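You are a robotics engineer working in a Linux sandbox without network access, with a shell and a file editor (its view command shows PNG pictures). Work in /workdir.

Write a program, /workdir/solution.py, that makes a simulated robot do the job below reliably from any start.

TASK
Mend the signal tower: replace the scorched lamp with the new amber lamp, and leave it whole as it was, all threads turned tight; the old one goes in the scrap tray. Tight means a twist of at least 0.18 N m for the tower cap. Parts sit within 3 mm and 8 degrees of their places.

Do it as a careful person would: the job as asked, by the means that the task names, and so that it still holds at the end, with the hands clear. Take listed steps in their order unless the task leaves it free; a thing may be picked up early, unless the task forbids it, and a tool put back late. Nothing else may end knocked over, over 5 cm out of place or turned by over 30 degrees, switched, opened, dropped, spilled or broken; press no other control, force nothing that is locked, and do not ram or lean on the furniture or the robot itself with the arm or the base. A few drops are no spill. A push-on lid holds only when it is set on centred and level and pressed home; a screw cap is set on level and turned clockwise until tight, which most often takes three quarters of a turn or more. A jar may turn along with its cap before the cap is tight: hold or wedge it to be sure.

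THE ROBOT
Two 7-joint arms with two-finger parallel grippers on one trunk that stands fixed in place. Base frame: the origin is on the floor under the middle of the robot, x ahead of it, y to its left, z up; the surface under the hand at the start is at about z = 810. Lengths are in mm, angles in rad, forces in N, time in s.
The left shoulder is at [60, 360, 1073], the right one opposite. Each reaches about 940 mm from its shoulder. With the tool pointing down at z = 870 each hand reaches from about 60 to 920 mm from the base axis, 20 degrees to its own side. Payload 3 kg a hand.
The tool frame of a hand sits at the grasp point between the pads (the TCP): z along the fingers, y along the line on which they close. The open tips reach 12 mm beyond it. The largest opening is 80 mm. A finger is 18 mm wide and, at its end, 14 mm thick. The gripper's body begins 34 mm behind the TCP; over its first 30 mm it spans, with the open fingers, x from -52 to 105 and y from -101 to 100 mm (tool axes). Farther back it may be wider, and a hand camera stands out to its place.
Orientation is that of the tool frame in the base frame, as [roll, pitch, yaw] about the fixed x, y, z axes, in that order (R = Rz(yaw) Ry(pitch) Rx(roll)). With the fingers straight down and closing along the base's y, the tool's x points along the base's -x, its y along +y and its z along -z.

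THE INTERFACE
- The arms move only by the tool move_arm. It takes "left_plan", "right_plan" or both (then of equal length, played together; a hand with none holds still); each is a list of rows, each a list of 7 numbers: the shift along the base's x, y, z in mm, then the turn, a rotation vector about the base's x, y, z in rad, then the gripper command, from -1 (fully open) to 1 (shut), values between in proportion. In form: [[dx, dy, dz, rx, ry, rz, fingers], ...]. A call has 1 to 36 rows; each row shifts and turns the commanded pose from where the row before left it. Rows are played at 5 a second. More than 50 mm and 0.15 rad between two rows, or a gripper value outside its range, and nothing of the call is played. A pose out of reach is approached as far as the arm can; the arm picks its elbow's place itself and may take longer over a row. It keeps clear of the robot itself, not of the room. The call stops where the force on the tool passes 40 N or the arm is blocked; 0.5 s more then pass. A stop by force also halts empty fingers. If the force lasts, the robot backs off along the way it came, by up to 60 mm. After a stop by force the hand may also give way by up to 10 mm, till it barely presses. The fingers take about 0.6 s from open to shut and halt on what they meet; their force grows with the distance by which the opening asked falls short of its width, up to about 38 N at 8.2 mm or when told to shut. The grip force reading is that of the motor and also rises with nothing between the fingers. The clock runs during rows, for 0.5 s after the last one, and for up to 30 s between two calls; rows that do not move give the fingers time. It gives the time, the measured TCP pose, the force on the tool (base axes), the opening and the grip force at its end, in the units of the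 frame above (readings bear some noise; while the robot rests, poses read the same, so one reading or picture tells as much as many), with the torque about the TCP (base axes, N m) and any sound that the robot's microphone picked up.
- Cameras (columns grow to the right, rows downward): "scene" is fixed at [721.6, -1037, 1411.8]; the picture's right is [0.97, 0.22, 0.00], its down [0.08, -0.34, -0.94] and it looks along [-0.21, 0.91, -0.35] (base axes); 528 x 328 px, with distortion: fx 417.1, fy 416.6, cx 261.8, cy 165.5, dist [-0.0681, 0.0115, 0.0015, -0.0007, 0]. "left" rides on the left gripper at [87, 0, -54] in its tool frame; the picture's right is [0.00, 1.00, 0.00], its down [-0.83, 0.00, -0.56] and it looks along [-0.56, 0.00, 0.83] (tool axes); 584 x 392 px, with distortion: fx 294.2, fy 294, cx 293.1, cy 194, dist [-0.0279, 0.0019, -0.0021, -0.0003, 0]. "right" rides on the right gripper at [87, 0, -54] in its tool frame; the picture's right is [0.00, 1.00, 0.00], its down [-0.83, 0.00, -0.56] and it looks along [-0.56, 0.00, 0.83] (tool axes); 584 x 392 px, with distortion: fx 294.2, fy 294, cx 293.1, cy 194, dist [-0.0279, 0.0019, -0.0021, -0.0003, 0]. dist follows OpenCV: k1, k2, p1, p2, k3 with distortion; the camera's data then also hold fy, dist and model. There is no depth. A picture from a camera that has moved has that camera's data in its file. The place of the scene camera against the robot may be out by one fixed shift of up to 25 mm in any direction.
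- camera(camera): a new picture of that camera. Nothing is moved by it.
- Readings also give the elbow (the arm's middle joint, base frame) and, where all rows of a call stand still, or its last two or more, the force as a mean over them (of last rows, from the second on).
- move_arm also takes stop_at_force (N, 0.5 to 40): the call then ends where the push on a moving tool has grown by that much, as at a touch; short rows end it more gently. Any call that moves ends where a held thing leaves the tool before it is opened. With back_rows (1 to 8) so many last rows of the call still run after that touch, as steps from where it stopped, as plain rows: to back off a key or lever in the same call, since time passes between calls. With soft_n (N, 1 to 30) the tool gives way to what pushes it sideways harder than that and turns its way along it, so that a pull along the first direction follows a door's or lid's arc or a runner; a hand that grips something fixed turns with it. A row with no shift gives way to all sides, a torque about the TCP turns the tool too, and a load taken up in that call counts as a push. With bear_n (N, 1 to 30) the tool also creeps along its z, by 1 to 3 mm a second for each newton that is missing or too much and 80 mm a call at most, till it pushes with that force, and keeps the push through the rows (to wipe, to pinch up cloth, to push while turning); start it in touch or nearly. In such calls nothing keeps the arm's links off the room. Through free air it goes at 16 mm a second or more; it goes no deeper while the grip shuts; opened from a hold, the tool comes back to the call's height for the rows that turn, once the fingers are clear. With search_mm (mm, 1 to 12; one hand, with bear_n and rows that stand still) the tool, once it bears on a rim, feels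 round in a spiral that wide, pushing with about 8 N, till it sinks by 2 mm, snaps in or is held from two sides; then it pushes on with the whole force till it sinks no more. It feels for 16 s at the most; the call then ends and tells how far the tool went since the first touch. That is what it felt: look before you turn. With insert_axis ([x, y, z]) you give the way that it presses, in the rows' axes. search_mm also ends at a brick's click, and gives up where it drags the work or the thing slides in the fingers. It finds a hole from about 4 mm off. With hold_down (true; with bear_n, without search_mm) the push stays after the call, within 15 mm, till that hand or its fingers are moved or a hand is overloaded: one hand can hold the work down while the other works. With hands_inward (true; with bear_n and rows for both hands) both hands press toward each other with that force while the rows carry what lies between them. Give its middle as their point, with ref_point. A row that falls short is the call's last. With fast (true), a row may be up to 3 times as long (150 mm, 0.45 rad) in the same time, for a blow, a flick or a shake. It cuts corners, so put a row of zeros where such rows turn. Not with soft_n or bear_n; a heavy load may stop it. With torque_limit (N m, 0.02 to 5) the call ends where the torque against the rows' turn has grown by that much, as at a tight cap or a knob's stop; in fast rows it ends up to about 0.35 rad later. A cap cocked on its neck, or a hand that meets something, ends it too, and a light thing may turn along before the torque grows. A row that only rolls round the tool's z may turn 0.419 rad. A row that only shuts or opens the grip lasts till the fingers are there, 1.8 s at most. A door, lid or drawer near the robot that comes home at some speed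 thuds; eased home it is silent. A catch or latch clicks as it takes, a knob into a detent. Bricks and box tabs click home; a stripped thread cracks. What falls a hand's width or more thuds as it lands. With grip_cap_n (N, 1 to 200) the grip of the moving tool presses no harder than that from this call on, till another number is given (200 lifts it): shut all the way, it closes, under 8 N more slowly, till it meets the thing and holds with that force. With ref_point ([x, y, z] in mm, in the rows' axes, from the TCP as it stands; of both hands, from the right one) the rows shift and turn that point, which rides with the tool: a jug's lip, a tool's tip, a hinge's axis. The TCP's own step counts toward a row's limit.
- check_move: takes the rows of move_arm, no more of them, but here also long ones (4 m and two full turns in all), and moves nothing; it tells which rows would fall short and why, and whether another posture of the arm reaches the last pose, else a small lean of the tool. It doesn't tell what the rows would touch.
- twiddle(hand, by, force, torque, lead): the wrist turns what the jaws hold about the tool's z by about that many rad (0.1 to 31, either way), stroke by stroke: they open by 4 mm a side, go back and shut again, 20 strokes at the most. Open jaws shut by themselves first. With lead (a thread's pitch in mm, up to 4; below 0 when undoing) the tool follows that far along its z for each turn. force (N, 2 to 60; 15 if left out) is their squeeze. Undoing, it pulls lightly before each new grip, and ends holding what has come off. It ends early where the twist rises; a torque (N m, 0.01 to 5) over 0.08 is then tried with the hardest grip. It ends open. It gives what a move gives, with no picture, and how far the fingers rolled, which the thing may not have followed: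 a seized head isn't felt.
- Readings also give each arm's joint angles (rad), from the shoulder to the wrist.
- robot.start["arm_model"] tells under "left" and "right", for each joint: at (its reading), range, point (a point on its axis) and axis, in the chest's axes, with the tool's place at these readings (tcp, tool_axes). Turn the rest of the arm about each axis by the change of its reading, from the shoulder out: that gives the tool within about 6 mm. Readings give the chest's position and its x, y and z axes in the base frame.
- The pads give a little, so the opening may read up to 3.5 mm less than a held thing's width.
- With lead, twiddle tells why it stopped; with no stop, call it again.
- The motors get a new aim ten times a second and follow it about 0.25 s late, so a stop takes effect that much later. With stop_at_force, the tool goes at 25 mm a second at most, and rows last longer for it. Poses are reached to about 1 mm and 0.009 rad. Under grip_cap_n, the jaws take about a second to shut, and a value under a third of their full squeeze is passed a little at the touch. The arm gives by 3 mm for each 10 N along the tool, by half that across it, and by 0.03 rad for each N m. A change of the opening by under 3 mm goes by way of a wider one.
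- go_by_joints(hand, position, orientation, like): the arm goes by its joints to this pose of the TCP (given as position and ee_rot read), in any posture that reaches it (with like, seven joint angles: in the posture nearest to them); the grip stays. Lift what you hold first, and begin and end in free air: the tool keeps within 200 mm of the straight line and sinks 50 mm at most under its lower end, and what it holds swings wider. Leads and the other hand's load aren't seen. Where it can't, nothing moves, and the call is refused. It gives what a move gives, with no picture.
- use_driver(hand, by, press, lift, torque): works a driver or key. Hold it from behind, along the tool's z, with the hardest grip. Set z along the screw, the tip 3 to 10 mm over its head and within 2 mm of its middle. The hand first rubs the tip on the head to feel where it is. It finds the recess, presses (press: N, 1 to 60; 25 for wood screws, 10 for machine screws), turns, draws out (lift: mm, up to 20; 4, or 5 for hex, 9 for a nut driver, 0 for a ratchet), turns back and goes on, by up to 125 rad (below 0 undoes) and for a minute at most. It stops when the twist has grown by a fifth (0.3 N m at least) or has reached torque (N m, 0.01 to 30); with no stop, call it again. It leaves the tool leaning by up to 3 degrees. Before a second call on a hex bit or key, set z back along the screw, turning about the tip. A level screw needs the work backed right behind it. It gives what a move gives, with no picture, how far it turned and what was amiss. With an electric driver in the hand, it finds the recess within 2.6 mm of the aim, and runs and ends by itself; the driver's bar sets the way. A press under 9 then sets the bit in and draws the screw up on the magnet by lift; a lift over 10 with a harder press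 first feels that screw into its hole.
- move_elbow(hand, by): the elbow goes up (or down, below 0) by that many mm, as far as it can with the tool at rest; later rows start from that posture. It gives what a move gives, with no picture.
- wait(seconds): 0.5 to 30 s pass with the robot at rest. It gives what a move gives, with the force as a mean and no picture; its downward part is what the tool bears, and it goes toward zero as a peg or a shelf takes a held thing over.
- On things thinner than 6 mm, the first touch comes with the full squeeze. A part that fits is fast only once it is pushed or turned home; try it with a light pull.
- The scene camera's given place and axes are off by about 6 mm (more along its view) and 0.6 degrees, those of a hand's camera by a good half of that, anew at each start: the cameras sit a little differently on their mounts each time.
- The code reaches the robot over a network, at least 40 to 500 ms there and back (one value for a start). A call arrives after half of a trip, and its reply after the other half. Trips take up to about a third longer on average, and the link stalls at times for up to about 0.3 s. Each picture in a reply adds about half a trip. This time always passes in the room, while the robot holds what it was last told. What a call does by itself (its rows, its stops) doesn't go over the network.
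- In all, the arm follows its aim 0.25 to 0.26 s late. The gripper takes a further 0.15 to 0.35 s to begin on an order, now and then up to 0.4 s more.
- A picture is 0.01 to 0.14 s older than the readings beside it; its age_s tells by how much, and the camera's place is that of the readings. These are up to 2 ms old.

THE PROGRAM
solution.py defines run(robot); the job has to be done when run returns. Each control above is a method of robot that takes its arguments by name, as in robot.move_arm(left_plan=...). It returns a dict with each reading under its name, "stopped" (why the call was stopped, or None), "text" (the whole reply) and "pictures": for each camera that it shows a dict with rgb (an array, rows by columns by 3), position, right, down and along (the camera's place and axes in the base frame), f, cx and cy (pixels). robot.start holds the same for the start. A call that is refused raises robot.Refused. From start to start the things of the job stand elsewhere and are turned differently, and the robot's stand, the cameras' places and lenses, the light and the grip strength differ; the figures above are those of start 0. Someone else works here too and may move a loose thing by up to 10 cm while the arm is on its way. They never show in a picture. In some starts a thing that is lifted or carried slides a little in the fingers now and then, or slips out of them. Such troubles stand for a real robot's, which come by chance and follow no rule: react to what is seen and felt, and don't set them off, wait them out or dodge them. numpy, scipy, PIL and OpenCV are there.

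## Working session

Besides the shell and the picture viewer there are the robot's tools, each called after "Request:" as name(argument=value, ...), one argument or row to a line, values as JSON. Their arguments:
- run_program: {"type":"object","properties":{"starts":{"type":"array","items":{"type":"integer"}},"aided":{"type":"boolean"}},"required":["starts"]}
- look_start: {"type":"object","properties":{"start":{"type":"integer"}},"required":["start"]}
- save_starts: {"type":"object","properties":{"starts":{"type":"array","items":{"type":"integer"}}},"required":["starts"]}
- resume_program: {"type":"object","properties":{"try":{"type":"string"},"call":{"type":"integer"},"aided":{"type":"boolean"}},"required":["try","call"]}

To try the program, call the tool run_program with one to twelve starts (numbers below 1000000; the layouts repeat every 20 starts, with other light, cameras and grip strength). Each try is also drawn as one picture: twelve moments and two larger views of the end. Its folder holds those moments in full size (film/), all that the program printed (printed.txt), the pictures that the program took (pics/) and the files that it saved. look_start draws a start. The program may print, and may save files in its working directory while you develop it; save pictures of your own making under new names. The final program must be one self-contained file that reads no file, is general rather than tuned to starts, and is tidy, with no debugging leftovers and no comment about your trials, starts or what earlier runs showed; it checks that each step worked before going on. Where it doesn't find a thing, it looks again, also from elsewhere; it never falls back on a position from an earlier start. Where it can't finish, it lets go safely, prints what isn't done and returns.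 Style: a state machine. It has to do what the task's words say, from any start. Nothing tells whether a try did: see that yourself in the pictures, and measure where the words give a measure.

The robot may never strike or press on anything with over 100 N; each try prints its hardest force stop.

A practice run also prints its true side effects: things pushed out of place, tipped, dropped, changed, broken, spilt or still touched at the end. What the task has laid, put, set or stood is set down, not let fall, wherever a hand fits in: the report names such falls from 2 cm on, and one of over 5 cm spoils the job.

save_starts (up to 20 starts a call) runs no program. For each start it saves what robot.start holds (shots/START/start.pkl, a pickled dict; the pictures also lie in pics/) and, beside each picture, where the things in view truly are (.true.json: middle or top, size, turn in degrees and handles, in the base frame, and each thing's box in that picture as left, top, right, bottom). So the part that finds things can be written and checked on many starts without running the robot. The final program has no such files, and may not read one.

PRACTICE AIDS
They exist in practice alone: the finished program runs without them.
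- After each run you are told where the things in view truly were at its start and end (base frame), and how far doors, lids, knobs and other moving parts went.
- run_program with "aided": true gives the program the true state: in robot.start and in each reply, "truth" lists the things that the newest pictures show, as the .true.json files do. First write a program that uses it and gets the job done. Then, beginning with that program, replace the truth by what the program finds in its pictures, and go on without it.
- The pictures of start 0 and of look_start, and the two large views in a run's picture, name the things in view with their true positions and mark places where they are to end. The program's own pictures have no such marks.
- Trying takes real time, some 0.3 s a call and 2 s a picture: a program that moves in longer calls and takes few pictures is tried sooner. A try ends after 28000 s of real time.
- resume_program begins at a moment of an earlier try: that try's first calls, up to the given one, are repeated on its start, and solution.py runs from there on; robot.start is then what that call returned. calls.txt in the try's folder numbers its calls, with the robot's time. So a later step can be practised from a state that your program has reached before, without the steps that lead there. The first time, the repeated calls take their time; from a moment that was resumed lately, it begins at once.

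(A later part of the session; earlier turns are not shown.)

```bash
cd /workdir; cat src/70_job.py
```

```text
# ---------------------------------------------------------------- the job

GRIP_TILTS = ((0, 20, -20, 32, -32, 40, 46), (5, -5, 10, -10, 15, -15, 26, -29, 50, 55))
DESK_LIFT, ROD_LIFT = 60.0, 34.0     # enough for a part that slides on the way
NARROW_OPENING = 62.0
HOUSING_WAIST, HOUSING_RUN_IN, HOUSING_TILTS = 12.0, 90.0, (78, 83, 88)
TOUCH = 3.0                  # N
TIGHT, STUCK = 0.3, 0.55     # N m: well over what counts as tight, and more than that takes to undo
BURNT = 0.11                 # share of a lamp's side
REGRIP_COST = 4.0
MOST_TROUBLES, MOST_STEPS = 14, 70


class State(Enum):
    FIND = auto()
    SURVEY = auto()
    DECIDE = auto()
    SEARCH = auto()
    UNSCREW = auto()
    TAKE = auto()
    PARK = auto()
    SCRAP = auto()
    THREAD = auto()
    TIGHTEN = auto()
    INSPECT = auto()
    RECOVER = auto()
    LEAVE = auto()
    DONE = auto()


def heading_of(orientation):
    return np.degrees(np.arctan2(orientation[0, 1], -orientation[1, 1]))


def headings_along(axis):
    return np.degrees(np.arctan2(axis[1], axis[0])) + np.array([0, 180])


def ways_to_hold(part, tilt, headings):
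    """Foot and axis in the tool frame, and the headings that give them: a lying part allows only two."""
    centre = part.middle + (part.waist - part.height / 2) * abs(part.axis[2]) * UP
    for group in headings_along(part.axis)[:, None] if part.lies else [headings]:
        orientation = tool_frame(group[0], tilt)
        yield (part.foot - centre) @ orientation, part.axis @ orientation, group


class Job:
    """The state machine. DECIDE picks each step from where the things are, so a mishap only changes what comes next."""

    def __init__(self, robot):
        self.body, self.room = Body(robot), Room()
        self.planner = Planner(self.body, self.room)
        self.cap, self.new, self.old = Part("cap"), Part("new lamp", "amber"), None
        self.goal = []               # the parts of the mended tower, from the bottom up
        self.subject = None          # the part that the next step is about
        self.views = [self.body.view(hand, robot.start["pictures"][hand]) for hand in HANDS]     # for the map
        self.hand = HANDS[0]         # the hand that worked last
        self.screwed = True          # whether the cap is on its thread
        self.twist = 0.0             # that the cap has taken since it was last undone
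        self.mended = False          # whether the finished work has passed its check
        self.troubles = self.steps = 0

    def run(self):
        state = State.FIND
        while state is not State.DONE and self.troubles < MOST_TROUBLES + 4:
            try:
                state = getattr(self, state.name.lower())()
            except Trouble as trouble:
                print(f"{state.name}: {trouble}")
                self.troubles += 1
                state = State.RECOVER
        self.report()

    def report(self):
        room, undone = self.room, ["the tower was not made out, so nothing was changed"]
        if self.goal:
            undone = [f"the {part.name} is not in its place" for level, part in enumerate(self.goal)
                      if room.stack[level:level + 1] != [part]]
            undone += [text for text, done in (("the scorched lamp is not in the tray", room.in_tray(self.old)),
                                               ("the cap has not been tightened", self.twist > TIGHT),
                                               ("the work has not passed its last check", self.mended)) if not done]
        print("Not done: " + "; ".join(undone) if undone else f"Mended, with the cap tight at {self.twist:.2f} N m.")

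    @property
    def giving_up(self):
        return self.troubles >= MOST_TROUBLES or self.steps > MOST_STEPS

    @property
    def missing(self):
        grip = self.body.grip
        return [part for part in self.room.parts if part.foot is None and not (grip and grip.part is part)]

    # ---- looking

    def go(self, stance, what):
        if stance is None:
            raise Trouble(f"no clear place for a hand to {what}")
        self.hand = stance.hand
        self.planner.travel(stance.hand, stance.hover)

    def look(self):
        """A picture from the working hand. How a part sits in that hand is measured anew, since it may have slid."""
        body, grip = self.body, self.body.grip
        view = body.look(self.hand)
        if grip:
            if not body.holds(grip.hand):
                raise Trouble(f"the {grip.part.name} is no longer in the hand")
            foot, share = fit_held(view, grip.part, body.pose(grip.hand), grip.foot, grip.axis)
            if share > 0.68:
                grip.foot = foot
        return view

    def look_at(self, target, hands=HANDS, distances=(220, 280, 340), tilts=(20, 0, 45), headings=HEADINGS):
        """A picture of the target from a clear place. A hand that holds a part keeps it upright."""
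        grip = self.body.grip
        if grip:
            hands, tilts = [grip.hand], [grip.resting_tilt]
        stances = [self.planner.viewpoint(hand, target, distances, tilts, headings) for hand in hands]
        self.go(cheapest(stances), "look from")
        return self.look()

    def clear_of_held(self, view):
        grip = self.body.grip
        if grip is None:
            return view
        return view.behind(self.body.placed(grip.hand, grip.part.balls(grip.foot, grip.axis)))

    def notice(self, view):
        """Bring the places of the tray and the loose parts up to date, as far as the picture shows them."""
        room, grip = self.room, self.body.grip
        view = self.clear_of_held(view).behind(room.tower_balls())
        if room.tray and edge_support(view, Tray, *room.tray)[1][0] > 70:
            room.tray = fit_tray(view, *room.tray)
        room.tray = room.tray or find_tray(view, room.desk)
        for part in room.parts:
            if grip and part is grip.part or room.on_rod(part):
                continue
            if part.foot is not None and view.shows_whole(part.shape(), part.foot, part.axis):
                *pose, support = fit_part(view, part, part.foot, part.axis)
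                part.foot, part.axis = pose if support > 0.6 else (None, None)
            if part.foot is None:
                where = room.open_desk | (part is self.new)
                part.foot, part.axis = find_part(view.behind(room.known_balls()), part, room.floor, where)

    def check_tower(self, view, reach=0):
        """Fit the tower, and see whether a part has left its top or a missing one has dropped back on it."""
        room, believed = self.room, self.room.stack
        if not believed:
            return True
        view, stacks = self.clear_of_held(view), [believed, believed[:-1] or believed]
        if self.cap not in believed:
            stacks += [believed + [part] for part in self.missing if part.colour or len(believed) == LAMP_COUNT]
        fits = [fit_stack(view, stack, room.tower, reach) for stack in stacks]
        best = np.argmax([share + 0.1 * (stack is believed) for stack, (_, share) in zip(stacks, fits)])
        (foot, share), stack = fits[best], stacks[best]
        if share < 0.5:
            raise Trouble("the tower doesn't look as it should")
        for part in believed:
            part.foot = part.foot + foot - room.tower if part in stack else None
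        room.tower = foot
        if len(stack) > len(believed):
            stack[-1].foot, stack[-1].axis = room.seat(len(believed)), UP
        return stack is believed

    # ---- stances

    def lift_for(self, foot):
        """How far a part with this foot is lifted to be free."""
        on_rod = np.linalg.norm((foot - self.room.tower)[:2]) < 12
        return self.room.rod_top + ROD_LIFT - foot[2] if on_rod else DESK_LIFT

    def put_stance(self, grip, places, tilt, opening=FULL_OPENING, extra=0.0, headings=HEADINGS):
        """The best stance of this tilt in which the gripped part rests on one of these places."""
        index, heading = (a.ravel() for a in np.meshgrid(np.arange(len(places)), headings))
        orientations = tool_frame(heading, tilt)
        feet = grip.part.foot_over(np.array(places)[index], orientations @ grip.axis)
        return self.planner.stance(grip.hand, feet - orientations @ grip.foot, orientations,
                                   self.lift_for(places[0]) * UP, hand_balls(opening),
                                   np.broadcast_to(extra, len(places))[index], leave_out=grip.part)

    def seat_stance(self, grip):
        return self.put_stance(grip, [self.room.seat(self.goal.index(grip.part))], grip.tilt)

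    def tray_stance(self, grip):
        foot, axis = self.room.tray
        shifts = np.array([(0, 0), (-14, 0), (14, 0), (0, -10), (0, 10)])
        places = foot + TRAY_FLOOR * UP + shifts @ [axis, np.cross(UP, axis)]
        return self.put_stance(grip, places, grip.resting_tilt, NARROW_OPENING, np.abs(shifts).sum(1) / 60)

    def spot_stance(self, grip):
        stances = []
        for spot in self.room.free_spots(12):
            stances.append(self.put_stance(grip, [spot], grip.resting_tilt))
            if stances[-1] and stances[-1].cost < 1 + 0.3 * len(stances):
                break
        return cheapest(stances)

    def onward_cost(self, grip):
        """How well a part that is held so can be brought to where it has to go."""
        if grip.part is self.old:
            stance = self.tray_stance(grip)
        else:
            stance = self.spot_stance(grip) if self.room.on_rod(grip.part) else self.seat_stance(grip)
        return stance.cost if stance else REGRIP_COST * (1 + grip.quarters)

    def opening_for(self, part):
        return NARROW_OPENING if self.room.in_tray(part) else FULL_OPENING

    def grip_stance(self, part):
        """The stance and grip with which to take a part; in a tight place the search is a finer one."""
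        place, best = part.middle - part.rise(part.axis) * UP, (np.inf, None, None)
        for tilts, fineness in zip(GRIP_TILTS, (HEADINGS, np.arange(-180, 180, 5.0))):
            options = []
            for hand, tilt in product(HANDS, tilts):
                for foot, axis, headings in ways_to_hold(part, tilt, fineness):
                    grip = Grip(hand, part, foot, axis)
                    options.append((self.put_stance(grip, [place], tilt, self.opening_for(part), 0, headings), grip))
            for stance, grip in sorted(filter(all, options), key=lambda option: option[0].cost):
                cost = stance.cost + 0.15 * (grip.hand != self.hand) + 0.6 * (grip.tilt < -8)
                cost += self.onward_cost(grip) if cost < best[0] else 0
                if cost < best[0]:
                    best = (cost, stance, grip)
            if best[1] and best[1].cost < 1.5 and not best[2].quarters:
                break
        return best[1:]

    def cap_stance(self, hand, sense):
        """A stance over the cap with room to turn the hand all round, at the start of a stroke in this sense."""
        angle = np.radians(HEADINGS)
        sweep = np.column_stack([95 * np.cos(angle), 95 * np.sin(angle), 0 * angle - 60, 0 * angle + 22])
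        positions = np.tile(self.cap.foot + self.cap.waist * UP, (len(HEADINGS), 1))
        return self.planner.stance(hand, positions, tool_frame(HEADINGS, 0), DESK_LIFT * UP,
                                   np.vstack([hand_balls(FULL_OPENING), sweep]), leave_out=self.cap,
                                   roll_end=self.planner.roll_limit(hand, -sense))

    def housing_stance(self, turner):
        """A stance with the fingers round the housing under the lamps, clear of the arm that turns the cap."""
        orientations = tool_frame(*(a.ravel() for a in np.meshgrid(HEADINGS, HOUSING_TILTS)))
        back = -unit(orientations[:, :, 2] * [1, 1, 0])
        return self.planner.stance(other(turner.hand), self.room.tower - HOUSING_WAIST * UP + 4 * back, orientations,
                                   HOUSING_RUN_IN * back, hand_balls(FULL_OPENING), other_at=turner.posture)

    # ---- handling

    def come_down(self, position, orientation):
        """Move over a pose and go straight down to it, stopping at any touch."""
        body, hand = self.body, self.hand
        body.slide(hand, np.append(position[:2], body.pose(hand)[0][2]), orientation, stop_at_force=2 * TOUCH)
        if body.slide(hand, position, orientation, stop_at_force=2 * TOUCH):
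            raise Trouble("the hand met something on its way down")
        body.settle(hand, position, orientation)

    def close_on(self, name):
        self.body.set_fingers(self.hand, 0)
        if not self.body.holds(self.hand):
            raise Trouble(f"the fingers didn't close on the {name}")

    def take_up(self, part):
        """Lift the part that the fingers have closed on. Should they lose it and catch the rod, the load stops them."""
        body, hand = self.body, self.hand
        position, orientation = body.pose(hand)
        lift = self.lift_for(part.foot)
        options = {"soft_n": 2, "step": 8} if self.room.on_rod(part) else {}
        foot = (part.foot - position) @ orientation * [1, 0, 1]
        body.grip = Grip(hand, part, foot, unit(part.axis @ orientation * [1, 0, 1]))
        part.foot = part.axis = None
        if body.slide(hand, position + lift * UP, stop_at_force=2 * TOUCH, **options) or not body.holds(hand):
            raise Trouble(f"the {part.name} didn't come up with the hand")

    def hold_over(self, place, tilt):
        """Hold the part as if it rested on a place in the air."""
        body, grip = self.body, self.body.grip
        orientation = tool_frame(heading_of(body.pose(self.hand)[1]), tilt)
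        position = grip.part.foot_over(place, orientation @ grip.axis) - orientation @ grip.foot
        if body.slide(self.hand, position, orientation, stop_at_force=2 * TOUCH):
            raise Trouble(f"the {grip.part.name} was stopped in the air")
        body.settle(self.hand, position, orientation)

    def lower(self, level, **options):
        """Lower the part till it touches; returns how far it then is above the level."""
        body, hand = self.body, self.hand
        target = body.pose(hand)[0] + (level - 5 - body.grip.place(*body.pose(hand))[2]) * UP
        stopped = body.slide(hand, target, step=3, stop_at_force=TOUCH, **options)
        if not body.holds(hand):
            raise Trouble(f"the {body.grip.part.name} slipped out")
        if not stopped:
            raise Trouble(f"the {body.grip.part.name} came down on nothing")
        return body.grip.place(*body.pose(hand))[2] - level

    def let_go(self, place, opening=FULL_OPENING):
        """Open the fingers, note that the part now rests on the place, and lift the hand clear of it."""
        body, hand, part = self.body, self.hand, self.body.grip.part
        axis = body.pose(hand)[1] @ body.grip.axis
        part.axis = unit(axis * (UP if abs(axis[2]) > 0.7 else 1 - UP))
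        body.set_fingers(hand, opening)
        body.grip, part.foot = None, part.foot_over(place, part.axis)
< truncated lines 299-317 >
...ng)
        self.notice(self.look())

    def lift_clear(self):
        """Raise the hand above the rod or the desk; returns whether it got there."""
        room, position = self.room, self.body.pose(self.hand)[0]
        by_tower = room.tower is not None and np.linalg.norm((position - room.tower)[:2]) < FOOT_RADIUS
        rise = (room.rod_top + ROD_LIFT if by_tower else room.desk + DESK_LIFT) + LAMP_BODY - position[2]
        return rise < 0 or not self.body.slide(self.hand, position + rise * UP, step=8, soft_n=2,
                                               stop_at_force=3 * TOUCH)

    def stroke(self, sense):
        """The angle that the hand can still turn in this sense."""
        side = np.sign(self.body.arms[self.hand].shoulder[1])
        return side * (self.planner.roll_limit(self.hand, sense) - self.body.joints(self.hand)[6])

    def steady_tower(self, stance):
        """Grip the tower's housing, so that it can't turn along with the cap."""
        body, room = self.body, self.room
        self.go(stance, "steady the tower")
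        body.set_fingers(self.hand, FULL_OPENING)
        foot, share = fit_standing(self.look(), stack_shape(LAMP_COUNT, True), room.tower, [5, 5, 0])
        if share < 0.5 or np.linalg.norm(foot - room.tower) > 8:
            raise Trouble("the tower isn't where it was")
        body.steadying = self.hand
        pose = stance.position + foot - room.tower, stance.orientation
        if body.slide(self.hand, *pose, stop_at_force=2 * TOUCH):
            raise Trouble("the hand met something on its way to the housing")
        body.settle(self.hand, *pose)
        self.close_on("housing")

    def release_tower(self):
        body, hand = self.body, self.body.steadying
        if hand:
            body.set_fingers(hand, FULL_OPENING)
            position, orientation = body.pose(hand)
            body.slide(hand, position - HOUSING_RUN_IN * unit(orientation[:, 2] * [1, 1, 0]), stop_at_force=2 * TOUCH)
            body.steadying = None

    def reach_for_cap(self, sense):
        """Steady the tower with one hand, and bring the other one down round the cap, open."""
        body = self.body
        turners = filter(None, (self.cap_stance(hand, sense) for hand in HANDS))
        pairs = list(filter(all, ((turner, self.housing_stance(turner)) for turner in turners)))
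        if not pairs:
            raise Trouble("no clear places for one hand at the cap and the other at the housing")
        turner, holder = min(pairs, key=lambda pair: pair[0].cost + pair[1].cost)
        self.steady_tower(holder)
        stance = self.cap_stance(turner.hand, sense)
        self.go(stance, "turn the cap")
        body.set_fingers(self.hand, FULL_OPENING)
        if not self.check_tower(self.look()):
            raise Trouble("the cap isn't on the tower")
        self.come_down(self.cap.foot + self.cap.waist * UP, stance.orientation)

    def regrip_cap(self, sense):
        """Let go of the cap, turn back for another stroke in this sense, and centre the hand on it again."""
        body = self.body
        body.set_fingers(self.hand, FULL_OPENING)
        body.roll(self.hand, self.stroke(-sense))
        body.slide(self.hand, self.cap.foot + self.cap.waist * UP, tool_frame(heading_of(body.pose(self.hand)[1]), 0))

    def comes_away(self):
        """Pull lightly at what the hand holds, after easing any push from the side."""
        body, hand = self.body, self.hand
        body.rows(hand, 2, soft_n=1)
        start = body.pose(hand)[0][2]
        body.rows(hand, 5, 5 * UP, stop_at_force=TOUCH + 1)
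        return body.pose(hand)[0][2] - start > 1.5

    def turn_cap(self, sense, **options):
        """One stroke, following the thread; returns why it was stopped, or None."""
        angle, lead = self.stroke(sense), THREAD_PITCH / (2 * np.pi)
        stopped = self.body.roll(self.hand, angle, lead * angle, **options)
        self.cap.foot = self.cap.foot + lead * (angle - self.stroke(sense)) * UP
        return stopped

    def screw_down(self):
        """One clockwise stroke, which goes on in small steps once the cap resists. Returns the twist that it took."""
        body, hand = self.body, self.hand
        self.screwed = True
        stopped = self.turn_cap(-1, step=0.1, torque_limit=0.2)
        twists = [0]
        while stopped and min(twists[-2:]) <= TIGHT and len(twists) < 12 and self.stroke(-1) < 0.2:
            body.roll(hand, -0.07)
            twists.append(body.moment(hand)[2])
        return min(twists[-2:])

    # ---- the states

    def find(self):
        """Find the tower, in the latest pictures or from other places at that height."""
        room = self.room
        for mount in self.body.mounts.values():
            mount[:] = 0
        foot = find_tower([*self.views[-2:], self.body.look("scene")])
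        for x, y in ((600, 100), (600, -200), (600, 400), (800, 0), (600, -500), (400, 0)):
            if foot is None:
                self.views.append(self.look_at(np.array([x, y, NOMINAL_DESK]), distances=[520], tilts=[20]))
                foot = find_tower(self.views[-1:])
        if foot is None:
            return State.LEAVE
        room.tower = np.append(foot[:2], NOMINAL_DESK + STACK_FOOT)
        return State.SURVEY

    def survey(self):
        """Look at the tower from all round with both hands: this sets the cameras right and maps the desk."""
        body, room = self.body, self.room
        lamps = [Part("lamp", "any", room.seat(level), UP) for level in range(LAMP_COUNT)]
        self.cap.foot, self.cap.axis = room.seat(LAMP_COUNT), UP
        room.parts = [*lamps, self.cap, self.new]
        for view in self.views:
            self.notice(view)
        close = []
        for hand, side in (("right", -1), ("left", 1)):
            for heading, tilts in ((-130, (0, 55)), (100, (0, 55)), (-10, (65, 50))):
                room.map_desk(bare_desk(self.views, room.tower, room.desk, 1))
                close.append(self.look_at(room.seat(2.5), [hand], range(200, 361, 40), tilts,
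                                          side * heading + 20 * self.troubles))
                self.views.append(close[-1])
        foot = calibrate(close, [body.mounts[hand] for hand in HANDS], room.tower)
        if foot is None:
            raise Trouble("the views of the tower don't agree")
        room.tower, burns = foot, []
        for level, lamp in enumerate(lamps):
            lamp.foot = room.seat(level)
            lamp.colour, burn = read_lamp(close, lamp.foot)
            lamp.name = f"{lamp.colour} lamp"
            burns.append(burn)
        if not all(lamp.colour for lamp in lamps) or max(burns) < BURNT:
            raise Trouble("can't tell the lamps' colours, or which one is scorched")
        self.cap.foot = room.seat(LAMP_COUNT)
        self.old = lamps[np.argmax(burns)]
        self.old.name = "scorched lamp"
        self.goal = [self.new if lamp is self.old else lamp for lamp in lamps] + [self.cap]
        for view in close:
            self.notice(view)
        room.low = low_clutter([view.behind(room.known_balls()) for view in close], room.desk)
        room.map_desk(bare_desk(self.views, room.tower, room.desk, 2))
        return State.DECIDE

    def decide(self):
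        room, grip = self.room, self.body.grip
        self.steps += 1
        if self.giving_up:
            return State.PARK if grip else State.LEAVE
        if not self.goal:
            return State.FIND
        stack = room.stack
        sound = stack == self.goal[:len(stack)]
        wanted = self.goal[len(stack)] if sound and stack != self.goal else None
        if grip:
            if grip.part is self.old and room.tray:
                return State.SCRAP
            return State.THREAD if grip.part is wanted else State.PARK
        if not room.tray or self.missing:
            return State.SEARCH
        if not sound:
            self.subject = stack[-1]
            return State.UNSCREW if self.subject is self.cap else State.TAKE
        self.subject = wanted if room.in_tray(self.old) else self.old
        if self.subject:
            return State.TAKE
        return State.INSPECT if self.twist > TIGHT else State.TIGHTEN

    def search(self):
        """Look over the desk from one place after another till everything is found."""
        room = self.room
        for shift in ((0, 150), (0, -200), (-120, 0), (120, 0), (0, 350), (0, -400)):
            target = np.append(room.tower[:2] + shift, room.desk)
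            self.notice(self.look_at(target, distances=(340, 420, 500), headings=100 * self.troubles + HEADINGS[:18]))
            if room.tray and not self.missing:
                room.map_desk(room.bare)
                return State.DECIDE
        raise Trouble("not everything was found")

    def unscrew(self):
        """Turn the cap anticlockwise, stroke by stroke, till a light pull brings it away."""
        body, cap = self.body, self.cap
        self.twist = 0.0
        self.reach_for_cap(1)
        for _ in range(10):
            self.close_on(cap.name)
            free = not self.screwed and self.comes_away()
            if not free:
                self.turn_cap(1, torque_limit=STUCK)
                free = self.comes_away()
            if free:
                self.screwed = False
                cap.foot = np.append(cap.foot[:2], body.pose(self.hand)[0][2] - cap.waist)
                self.release_tower()
                self.take_up(cap)
                return State.DECIDE
            self.regrip_cap(1)
        raise Trouble("the cap doesn't come off")

    def take(self):
        body, room, part = self.body, self.room, self.subject
        if part.lies and part is not self.old:       # only an end shows which is the top
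            self.notice(self.look_at(part.middle, tilts=(-20, 70), headings=headings_along(part.axis)))
            if part.foot is None:
                return State.DECIDE
        stance, grip = self.grip_stance(part)
        self.go(stance, f"take the {part.name}")
        body.set_fingers(self.hand, self.opening_for(part))
        view = self.look()
        if room.on_rod(part):
            self.check_tower(view)
        else:
            self.notice(view)
        if part.foot is None:
            return State.DECIDE
        position = part.foot - stance.orientation @ grip.foot
        if np.linalg.norm(position - stance.position) > 8 or part.axis @ stance.orientation @ grip.axis < 0.98:
            return State.DECIDE
        self.come_down(position, stance.orientation)
        self.close_on(part.name)
        self.take_up(part)
        return State.DECIDE

    def park(self):
        room, grip = self.room, self.body.grip
        stance = self.spot_stance(grip)
        if stance is None:
            raise Trouble("no free place on the desk")
        room.shunned.append(grip.place(stance.position, stance.orientation))
        self.set_down(stance)
        room.shunned.pop()
        return State.DECIDE

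    def scrap(self):
        room, grip = self.room, self.body.grip
        self.notice(self.look_at(room.tray[0]))
        stance = room.tray and self.tray_stance(grip)
        if not stance:
            return State.PARK
        self.set_down(stance, NARROW_OPENING)
        return State.DECIDE

    def thread(self):
        """Lower the held part over the rod till it sits on the one below."""
        body, room, grip = self.body, self.room, self.body.grip
        stance = self.seat_stance(grip)
        if stance is None or grip.tries >= 2:        # then a fresh grip is needed
            return State.PARK
        grip.tries += 1
        level = self.goal.index(grip.part)
        if not self.check_tower(self.look_at(room.seat(level), headings=heading_of(stance.orientation))):
            return State.DECIDE
        self.go(self.seat_stance(grip), f"set the {grip.part.name} on")
        self.look()
        if grip.by_its_end:
            return State.PARK
        seat = room.seat(level)
        self.hold_over(np.append(seat[:2], room.rod_top + 5), grip.tilt)
        gap, before = self.lower(seat[2], soft_n=1), np.inf
        while (6 if grip.part is self.cap else 3.5) < gap < before - 2:      # feel for the way on while that helps
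            body.rows(self.hand, 2, bear_n=4, search_mm=6, insert_axis=[0, 0, -1])
            gap, before = self.lower(seat[2], soft_n=1), gap
        if gap > 6:
            raise Trouble(f"the {grip.part.name} doesn't go down the rod")
        self.let_go(seat + (grip.part is self.cap) * gap * UP)
        self.check_tower(self.look())
        return State.DECIDE

    def tighten(self):
        body = self.body
        self.reach_for_cap(-1)
        for _ in range(9):
            self.close_on(self.cap.name)
            self.twist = self.screw_down()
            if self.twist > TIGHT:
                body.set_fingers(self.hand, FULL_OPENING)
                body.slide(self.hand, body.pose(self.hand)[0] + DESK_LIFT * UP, stop_at_force=2 * TOUCH)
                self.release_tower()
                return State.DECIDE
            self.regrip_cap(-1)
        raise Trouble("the cap doesn't get tight")

    def inspect(self):
        """See that the old lamp is in the tray, that the right lamps are on the tower, and that the cap is home."""
        room = self.room
        self.notice(self.look_at(room.tray[0]))
        view = self.look_at(room.seat(2.5), tilts=(65, 50), headings=100 * self.troubles + HEADINGS[:27])
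        if not self.check_tower(view) or not room.in_tray(self.old):
            return State.DECIDE
        gap, share = cap_gap(view, room.tower)
        colours, burns = zip(*(read_lamp([view], lamp.foot) for lamp in room.stack[:-1]))
        if share < 0.5 or list(colours) != [lamp.colour for lamp in self.goal[:-1]] or max(burns) > BURNT:
            raise Trouble("the tower doesn't look as it should")
        self.mended = gap < 1.8
        return State.LEAVE if self.mended else State.UNSCREW

    def recover(self):
        """Lift the hand clear, and see again what it holds and what is on the tower."""
        body, room, hand = self.body, self.room, self.hand
        self.release_tower()
        if not (body.grip and body.holds(hand) and self.lift_clear() and body.holds(hand)):
            body.grip = None
            body.set_fingers(hand, max(body.openings[hand], NARROW_OPENING))
            self.lift_clear()
            body.set_fingers(hand, FULL_OPENING)
        if self.goal and not self.giving_up:
            view = self.look_at(room.seat(len(room.stack) - 1), distances=(260, 320), tilts=(50, 0),
                                headings=100 * self.troubles + HEADINGS[:27])
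            self.check_tower(view, 112)
            self.notice(view)
        return State.DECIDE

    def leave(self):
        for hand in HANDS:
            self.planner.travel(hand, self.planner.rest[hand])
        return State.DONE


def run(robot):
    Job(robot).run()
```

```bash
cd /workdir; cat src/00_head.py src/10_geom.py src/20_vision.py
```

```text
"""Mend the signal tower: swap the scorched lamp for the new amber one and screw the cap back on."""

import copy
from dataclasses import dataclass
from enum import Enum, auto
from itertools import combinations, pairwise, product

import cv2
import numpy as np
from scipy import ndimage
from scipy.optimize import least_squares
from scipy.sparse.csgraph import dijkstra
from scipy.spatial.distance import cdist
from scipy.spatial.transform import Rotation

# Sizes of the things, in mm.
RADIUS = 25.0                # lamps and cap
LAMP_BODY = 38.0             # a lamp without its spigot: the pitch of the stack
SPIGOT_RADIUS, SPIGOT_HEIGHT, SOCKET_RADIUS = 15.0, 5.0, 15.8
CAP_HEIGHT, CAP_RIM = 24.0, 21.8
LAMP_COUNT = 4
STACK_FOOT = 85.0            # the lowest lamp's foot above the desk
FOOT_RADIUS, FOOT_HEIGHT = 60.0, 15.0
ROD_RADIUS, ROD_TOP = 3.0, 253.5
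THREAD_PITCH = 1.0
TRAY_HALF = np.array([65.0, 55.0])
TRAY_HEIGHT, TRAY_FLOOR = 30.0, 4.0
NOMINAL_DESK = 810.0
LOW_HEIGHT = 45.0            # flat clutter, such as a keyboard
UNKNOWN_HEIGHT = 360.0       # whatever is not seen to be bare desk or flat is taken to stand this high

JOINT_MARGIN = 0.1
HANDS = ("left", "right")


# ---------------------------------------------------------------- geometry

UP = np.array([0.0, 0.0, 1.0])


def unit(v):
    v = np.asarray(v, float)
    return v / np.maximum(np.linalg.norm(v, axis=-1, keepdims=True), 1e-9)


def turn(rotvec):
    return Rotation.from_rotvec(rotvec).as_matrix()


def turn_between(a, b):
    """Rotation vector that takes orientation a to orientation b."""
    return Rotation.from_matrix(b @ np.swapaxes(a, -1, -2)).as_rotvec()


def circles(axis, radii, count=24):
    """Points on circles round the axis, one row for each radius."""
    across = unit(np.cross(axis, [0.0, 1.0, 0.0] if abs(axis[1]) < 0.9 else [1.0, 0.0, 0.0]))
    angle = np.linspace(0, 2 * np.pi, count, endpoint=False)[:, None]
    return np.multiply.outer(radii, np.cos(angle) * across + np.sin(angle) * np.cross(axis, across))


def tool_frame(heading, tilt):
    """Tool with its jaws level and its camera toward `heading`, leaning away from it by `tilt` (degrees)."""
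    h, t = np.broadcast_arrays(np.radians(heading), np.radians(tilt))
    x = np.stack([np.cos(t) * np.cos(h), np.cos(t) * np.sin(h), np.sin(t)], -1)
    z = np.stack([np.sin(t) * np.cos(h), np.sin(t) * np.sin(h), -np.cos(t)], -1)
    return np.stack([x, np.cross(z, x), z], -1)


def bar(a, b, radius):
    """A row of balls (x, y, z, radius) from a to b."""
    a, b = np.asarray(a, float), np.asarray(b, float)
    n = int(np.ceil(np.linalg.norm(b - a) / max(0.7 * radius, 7.0))) + 1
    return np.column_stack([np.linspace(a, b, n), np.full(n, float(radius))])


def hand_balls(opening):
    """The gripper with its camera, as balls in the tool frame."""
    bars = [bar((0, -84, z), (0, 84, z), 21) for z in (-58, -86)]
    bars += [bar((x, -94, -44), (x, 94, -44), 8) for x in (-12, 12)]
    bars += [bar((-43, -6, z), (-43, 6, z), 11) for z in (-55, -67, -78)]
    bars += [bar((28, 0, -98), (80, 0, -74), 7), bar((89, -4, -68), (89, 4, -68), 19)]
    bars += [bar((0, -100, -112), (0, 100, -112), 12)]
    for side in (-1, 1):
        y = side * opening / 2
        bars += [bar((x, y + side * 7, 4), (x, y + side * 7, -4), 7) for x in (-3.5, 3.5)]
        bars += [bar((0, y + side * 11, -13), (0, y + side * 16, -30), 10)]
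    return np.vstack(bars)


ROUGH_HAND = np.vstack([bar((0, -75, -75), (0, 75, -75), 48), bar((0, -35, 0), (0, 35, 0), 38), (85, 0, -70, 35)])


class Arm:
    """Kinematics of one arm for many postures at once, and the balls that cover its links."""

    def __init__(self, model, chest, chest_axes):
        axes = np.array(chest_axes, float)
        self.rest = np.array(model["at"])
        self.low, self.high = np.array(model["range"]).T
        self.points = np.array(model["point"]) @ axes + chest
        self.axes = unit(np.array(model["axis"]) @ axes)
        self.tcp = np.array(model["tcp"]) @ axes + chest
        self.tool = Rotation.from_matrix((np.array(model["tool_axes"]) @ axes).T).as_matrix()
        self.shoulder = self.points[0]
        self.cross = np.array([np.cross(np.eye(3), a) for a in self.axes])
        outward = np.sign(self.shoulder[1])
        elbow, wrist, side = self.points[3], self.points[5], -outward * self.axes[5]
        fore = self.axes[4] * np.sign(self.axes[4] @ (wrist - elbow))
        y, z = outward * self.tool[:, 1], self.tool[:, 2]
        self.link_balls = {
            2: bar(self.shoulder, self.points[2], 62),
            3: np.vstack([bar(elbow - 55 * self.axes[3], elbow + 55 * self.axes[3], 60),
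                          bar(elbow, wrist - 290 * fore, 60)]),
            4: np.vstack([bar(wrist - 290 * fore, wrist - 215 * fore + 10 * side, 58),
                          bar(wrist - 190 * fore + 40 * side, wrist - 130 * fore + 75 * side, 38),
                          bar(wrist - 130 * fore + 80 * side, wrist - 40 * fore + 88 * side, 36),
                          bar(wrist + 40 * side, wrist + 78 * side, 53)]),
            5: np.vstack([bar(wrist - 5 * side, wrist + 10 * side, 51),
                          bar(self.tcp - 250 * z, self.tcp - 190 * z, 47),
                          bar(wrist, self.tcp - 215 * z, 46)]),
            6: np.vstack([bar(self.tcp - 170 * z, self.tcp - 135 * z, 46),
                          bar(self.tcp - 135 * z + 35 * y, self.tcp - 133 * z + 66 * y, 25)]),
        }

    def links(self, q):
        """Rotation and shift of each link from where it stands at the rest readings."""
        angle = np.atleast_2d(q) - self.rest
        rot, shift, out = np.eye(3), np.zeros(3), []
        for j, k in enumerate(self.cross):
            a = angle[:, j, None, None]
            step = np.eye(3) + np.sin(a) * k + (1 - np.cos(a)) * (k @ k)
            shift = shift + (rot @ (self.points[j] - step @ self.points[j])[..., None])[..., 0]
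            rot = rot @ step
            out.append((rot, shift))
        return out

    def pose(self, q):
        rot, shift = self.links(q)[6]
        return rot @ self.tcp + shift, rot @ self.tool

    def solve(self, position, orientation, seed, rounds=40):
        """Postures near the seeds that reach the poses, and which of them do."""
        q = np.array(np.atleast_2d(seed), float)
        for i in range(rounds + 1):
            links = self.links(q)
            tcp = links[6][0] @ self.tcp + links[6][1]
            miss = np.hstack([(position - tcp) / 300, turn_between(links[6][0] @ self.tool, orientation)])
            size = np.linalg.norm(miss, axis=1)
            if i == rounds or size.max() < 5e-4:
                return q, size < 3e-3
            axes = np.stack([r @ a for (r, _), a in zip(links, self.axes)], 1)
            points = np.stack([r @ p + s for (r, s), p in zip(links, self.points)], 1)
            jac = np.concatenate([np.cross(axes, tcp[:, None] - points) / 300, axes], 2)
            miss *= np.minimum(1, 0.5 / np.maximum(size, 1e-9))[:, None]
            normal = np.swapaxes(jac, 1, 2) @ jac + 2e-3 * np.eye(6)
            step = (jac @ np.linalg.solve(normal, miss[..., None]))[..., 0]
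            q = np.clip(q + step, self.low + JOINT_MARGIN, self.high - JOINT_MARGIN)

    def balls(self, q, in_tool):
        """Centres and radii of the arm's balls and of those in `in_tool`."""
        links = self.links(q)
        groups = list(self.link_balls.items())
        groups.append((6, np.column_stack([in_tool[:, :3] @ self.tool.T + self.tcp, in_tool[:, 3]])))
        centres = [b[:, :3] @ np.swapaxes(links[j][0], 1, 2) + links[j][1][:, None] for j, b in groups]
        return np.concatenate(centres, 1), np.concatenate([b[:, 3] for _, b in groups])


# ---------------------------------------------------------------- pictures

HUES = {"red": (0, 14), "amber": (33, 17), "green": (135, 35), "blue": (222, 22)}
SATURATED = 0.42


class View:
    """A picture and its camera; `mount` corrects the given place (3 shifts, 3 turns, in camera axes)."""

    def __init__(self, picture, mount):
        self.rgb = np.asarray(picture["rgb"], np.uint8)
        self.given = np.array(picture["position"], float)
        axes = np.column_stack([picture["right"], picture["down"], picture["along"]])
        self.given_axes = Rotation.from_matrix(axes).as_matrix()
        self.focal = np.array([picture["f"], picture.get("fy", picture["f"])])
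        self.centre = np.array([picture["cx"], picture["cy"]])
        self.dist = np.array(picture.get("dist", np.zeros(5)), float)
        self.mount = mount
        soft = cv2.GaussianBlur(self.rgb.astype(np.float32), (0, 0), 0.7)
        self.grey = soft.mean(2)
        self.vivid = 2 * soft.max(2) - soft.min(2)
        self.hsv = cv2.cvtColor(soft, cv2.COLOR_RGB2HSV)
        self.glare = (self.hsv[..., 2] > 190) & (self.hsv[..., 1] <= SATURATED)
        tint = cv2.GaussianBlur((soft[..., 2] - soft[..., 0]) / (self.grey + 10), (0, 0), 1.0)
        self.bluish = np.clip(60 + 600 * (tint - np.median(tint)), 0, 160)      # the same in light and in shade
        self.nearness = np.zeros(self.grey.shape, np.float32)                   # 1 / distance of what blocks the view

    @property
    def eye(self):
        return self.given + self.given_axes @ self.mount[:3]

    @property
    def axes(self):
        return self.given_axes @ turn(self.mount[3:])

    def project(self, points):
        """Pixels of points; those far outside the field of view land far outside the picture."""
        local = (points - self.eye) @ self.axes
        depth = np.maximum(local[..., 2], 1e-3)
        x, y = np.clip(local[..., 0] / depth, -1.8, 1.8), np.clip(local[..., 1] / depth, -1.3, 1.3)
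        k1, k2, p1, p2, k3 = self.dist
        r = x * x + y * y
        gain = 1 + r * (k1 + r * (k2 + r * k3))
        bent = np.stack([x * gain + 2 * p1 * x * y + p2 * (r + 2 * x * x),
                         y * gain + 2 * p2 * x * y + p1 * (r + 2 * y * y)], -1)
        return bent * self.focal + self.centre

    @staticmethod
    def read(image, pixels):
        return ndimage.map_coordinates(image, [pixels[..., 1], pixels[..., 0]], np.float32, order=1, mode="nearest")

    def see(self, points):
        """Pixels of points, and which of them show: inside the picture, with nothing before them."""
        pixels, (rows, columns) = self.project(points), self.grey.shape
        inside = (pixels > 2).all(-1) & (pixels[..., 0] < columns - 3) & (pixels[..., 1] < rows - 3)
        return pixels, inside & (self.read(self.nearness, pixels) * np.linalg.norm(points - self.eye, axis=-1) < 1)

    def shows_whole(self, shape, foot, axis):
        """Whether a thing in this pose would be near, and nearly all in sight."""
        points, _, _, facing = shape.edges(foot[None], axis[None], self.eye)
        return np.linalg.norm(foot - self.eye) < 520 and self.see(points[facing])[1].mean() > 0.8

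    def behind(self, balls):
        """The same view, with what the balls cover left out."""
        nearness, view = np.zeros_like(self.nearness), copy.copy(self)
        for *centre, radius in sorted(balls, key=lambda ball: ball[3] - np.linalg.norm(ball[:3] - self.eye)):
            sight = centre - self.eye
            reach = np.linalg.norm(sight)
            if reach > 1.3 * radius and sight @ self.axes[:, 2] > 0.35 * reach:
                rim = centre + circles(sight / reach, 1.06 * radius / np.sqrt(1 - (radius / reach) ** 2), 12)
                cv2.fillConvexPoly(nearness, np.round(self.project(rim)).astype(np.int32), 1 / (reach - radius))
        view.nearness = np.maximum(self.nearness, nearness)
        return view

    def coloured(self, colour=None):
        """Mask of the pixels with a lamp's colour (any strong colour if none is named)."""
        hue, saturation, value = np.moveaxis(self.hsv, 2, 0)
        mask = (saturation > SATURATED) & (saturation * value > 28)
        if colour:
            middle, spread = HUES[colour]
            mask &= np.abs((hue - middle + 180) % 360 - 180) < spread
        return mask.astype(np.uint8)


# A ring edge: radius, height, the end that it belongs to (1: top, -1: bottom), the part of it that shows, and where
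# its brighter side lies (outward, upward). "wall" shows where the wall faces the camera, and "crest" too while that
# end is turned away. While the end is in sight "face" shows all round, "near" where the wall does, "far" elsewhere.
LAMP_WALL = [(RADIUS, 5.2, -1, "wall", (0, 1))]
LAMP_JOINT = [(RADIUS, LAMP_BODY - 0.4, 1, "wall", (0, -1))]
LAMP_TOP = [(RADIUS, LAMP_BODY, 1, "far", (-1, 0)),
            (RADIUS, LAMP_BODY, 1, "crest", (0, -1)),
            (SPIGOT_RADIUS, LAMP_BODY, 1, "near", (1, 0)),
            (SPIGOT_RADIUS, LAMP_BODY + SPIGOT_HEIGHT, 1, "far", (1, 0)),
            (11.1, LAMP_BODY + SPIGOT_HEIGHT, 1, "face", (-1, 0)),
            (7.9, LAMP_BODY + SPIGOT_HEIGHT, 1, "face", (1, 0))]
SOCKET = [(SOCKET_RADIUS, 0.0, -1, "near", (-1, 0)), (SOCKET_RADIUS, SPIGOT_HEIGHT, -1, "far", (-1, 0))]
CAP_TOP = [(RADIUS, CAP_RIM, 1, "face", (-1, 0)), (RADIUS, CAP_RIM, 1, "crest", (0, -1))]
CAP_FOOT = [(RADIUS, 0.0, -1, "face", (-1, 0)), (RADIUS, 0.0, -1, "crest", (0, 1))]


class Round:
    """The edges of a round thing: its rings, and the outline of its walls between pairs of heights.

    They are sought in the named image of a view. A grey thing may be the lighter or the darker side of any edge.
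    """

    def __init__(self, rings, walls, image="vivid", grey=False):
        self.rings, self.walls, self.image, self.grey = rings, walls, image, grey

    def edges(self, foot, axis, eye):
        """Points, tangents, directions to the brighter side and visibility, for a batch of poses."""
        sight = eye - foot
        height = (sight * axis).sum(-1, keepdims=True)
        across = sight - height * axis
        reach = np.linalg.norm(across, axis=-1, keepdims=True)
        toward, axis, foot = unit(across)[:, None], axis[:, None], foot[:, None]
        side = np.cross(axis, toward)
        found = []
        for radius, z, end, part, (outward, upward) in self.rings:
            angle = np.linspace(0, 2 * np.pi, 40 if radius > SPIGOT_RADIUS else 20, endpoint=False)[:, None]
            radial = np.cos(angle) * toward + np.sin(angle) * side
            facing = reach * np.cos(angle.T) > radius
            beyond = end * (height - z) > 0.3 * reach * (radius < RADIUS)
            shown = {"wall": facing, "crest": facing & ~beyond, "face": beyond & (facing | True),
                     "near": beyond & facing, "far": beyond & ~facing}[part]
            found.append((foot + z * axis + radius * radial, np.cross(axis, radial),
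                          outward * radial + upward * axis, shown))
        cos = np.minimum(RADIUS / np.maximum(reach, 1e-6), 1)[:, None]
        for low, high in self.walls:
            z = np.arange(low, high, 4.0)[:, None]
            for sign in (-1, 1):
                radial = cos * toward + sign * np.sqrt(1 - cos * cos) * side
                points = foot + z * axis + RADIUS * radial
                found.append((points, axis + 0 * points, -radial + 0 * points, (reach > 1.6 * RADIUS) & (z.T > 0)))
        return [np.concatenate(column, 1) for column in zip(*found)]


def stack_shape(lamps, capped, with_top=True):
    """The edges of a stack of lamps, with heights counted from the lowest lamp's foot."""
    def raised(rings, level):
        return [(radius, z + level * LAMP_BODY, *rest) for radius, z, *rest in rings]

    rings = [ring for level in range(lamps) for ring in raised(LAMP_WALL, level)]
    rings += [ring for level in range(lamps - (not capped)) for ring in raised(LAMP_JOINT, level)]
    if with_top:
        rings += raised(CAP_TOP, lamps) if capped else raised(LAMP_TOP, lamps - 1)
    return Round(rings, [(level * LAMP_BODY + 8, (level + 1) * LAMP_BODY - 2) for level in range(lamps)])


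LAMP = Round(LAMP_WALL + LAMP_TOP + SOCKET, [(8, LAMP_BODY - 2)])
CAP = Round(CAP_FOOT + CAP_TOP, [(2, CAP_RIM)], grey=True)
CAP_OUTLINE = Round([(*ring, part.replace("face", "far"), side) for *ring, part, side in CAP.rings],
                    CAP.walls, "bluish")


class Tray:
    """The outline of the tray; its axis is the direction of the long sides."""

    image, grey = "vivid", False

    @staticmethod
    def edges(foot, axis, eye):
        across = np.cross(UP, axis)[:, None]
        foot, axis, found = foot[:, None], axis[:, None], []
        for out, along, (depth, length) in ((axis, across, TRAY_HALF), (across, axis, TRAY_HALF[::-1])):
            for outward in (-out, out):
                facing = ((eye - foot) * outward).sum(-1, keepdims=True) > depth
                points = foot + depth * outward + np.linspace(10 - length, length - 10, 20)[:, None] * along
                found.append((points + ~facing * TRAY_HEIGHT * UP, along + 0 * points, 0 * points - outward,
                              np.ones(points.shape[:2], bool)))
        return [np.concatenate(column, 1) for column in zip(*found)]


def edge_pixels(view, shape, foot, axis):
    """Pixels of a shape's edges, their normals toward the brighter side, and which of them show."""
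    points, along, bright, shown = shape.edges(np.atleast_2d(foot), np.atleast_2d(axis), view.eye)
    pixels, in_sight = view.see(points)
    normal = unit(view.project(points + 0.2 * along) - pixels)[..., ::-1] * [1, -1]
    normal *= np.sign(((view.project(points + 0.2 * bright) - pixels) * normal).sum(-1, keepdims=True))
    return pixels, normal, shown & in_sight


def edge_support(view, shape, foot, axis, step=2.0):
    """For a batch of poses: the share of the edges that the picture bears out, and how many show."""
    pixels, normal, shown = edge_pixels(view, shape, foot, axis)
    dark, bright = (view.read(getattr(view, shape.image), pixels + side * step * normal) for side in (-1, 1))
    contrast = (bright - dark) / (bright + dark + 30)
    contrast = np.clip(np.abs(contrast) / 0.06 if shape.grey else contrast / 0.15, -0.5, 1)
    return (contrast * shown).sum(1) / np.maximum(shown.sum(1), 12), shown.sum(1)


def trace_edges(view, shape, foot, axis, reach):
    """Seek each edge along its normal: pixels found, normals, which were found, and how many were sought."""
    pixels, normal, shown = (a[0] for a in edge_pixels(view, shape, foot, axis))
    offsets = np.arange(-reach - 1, reach + 1.01, 0.5)
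    profile = view.read(getattr(view, shape.image), pixels[:, None] + offsets[:, None] * normal[:, None])
    rise = profile[:, 2:] - profile[:, :-2]
    rise = np.abs(rise) if shape.grey else rise
    offsets = offsets[1:-1]
    peak = (rise[:, 1:-1] >= rise[:, :-2]) & (rise[:, 1:-1] > rise[:, 2:])
    worth = np.where(peak, rise[:, 1:-1], 0) * np.exp(-0.5 * (offsets[1:-1] / (0.8 * reach)) ** 2)
    best, rows = worth.argmax(1) + 1, np.arange(len(pixels))
    before, top, after = rise[rows, best - 1], rise[rows, best], rise[rows, best + 1]
    shift = offsets[best] + 0.25 * (before - after) / np.minimum(before - 2 * top + after, -1e-6)
    found = shown & (worth.max(1) > 0) & (top > 2.5 + 0.02 * profile.mean(1))
    return pixels + shift[:, None] * normal, normal, found, shown.sum()


def fit_edges(view, shape, place, spread, reaches=(6, 4, 2.5, 2)):
    """Fit the numbers that `place` turns into (foot, axis); `spread` is how far each may stray from zero.

    Returns them with the share of the visible edges that are then found where they should be.
    """
    def misses(scaled):
        foot, axis = place(scaled * spread)
        points = shape.edges(foot[None], axis[None], view.eye)[0][0]
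        return ((view.project(points) - pixels) * normal).sum(1)[found]

    scaled = np.zeros(len(spread))
    for reach in reaches:
        pixels, normal, found, sought = trace_edges(view, shape, *place(scaled * spread), reach)
        scaled = least_squares(lambda v: np.concatenate([misses(v), 0.3 * v]), scaled,
                               loss="cauchy", f_scale=0.25 * reach, max_nfev=15).x
    return scaled * spread, (np.abs(misses(scaled)) < 1.3).sum() / max(sought, 36)
```

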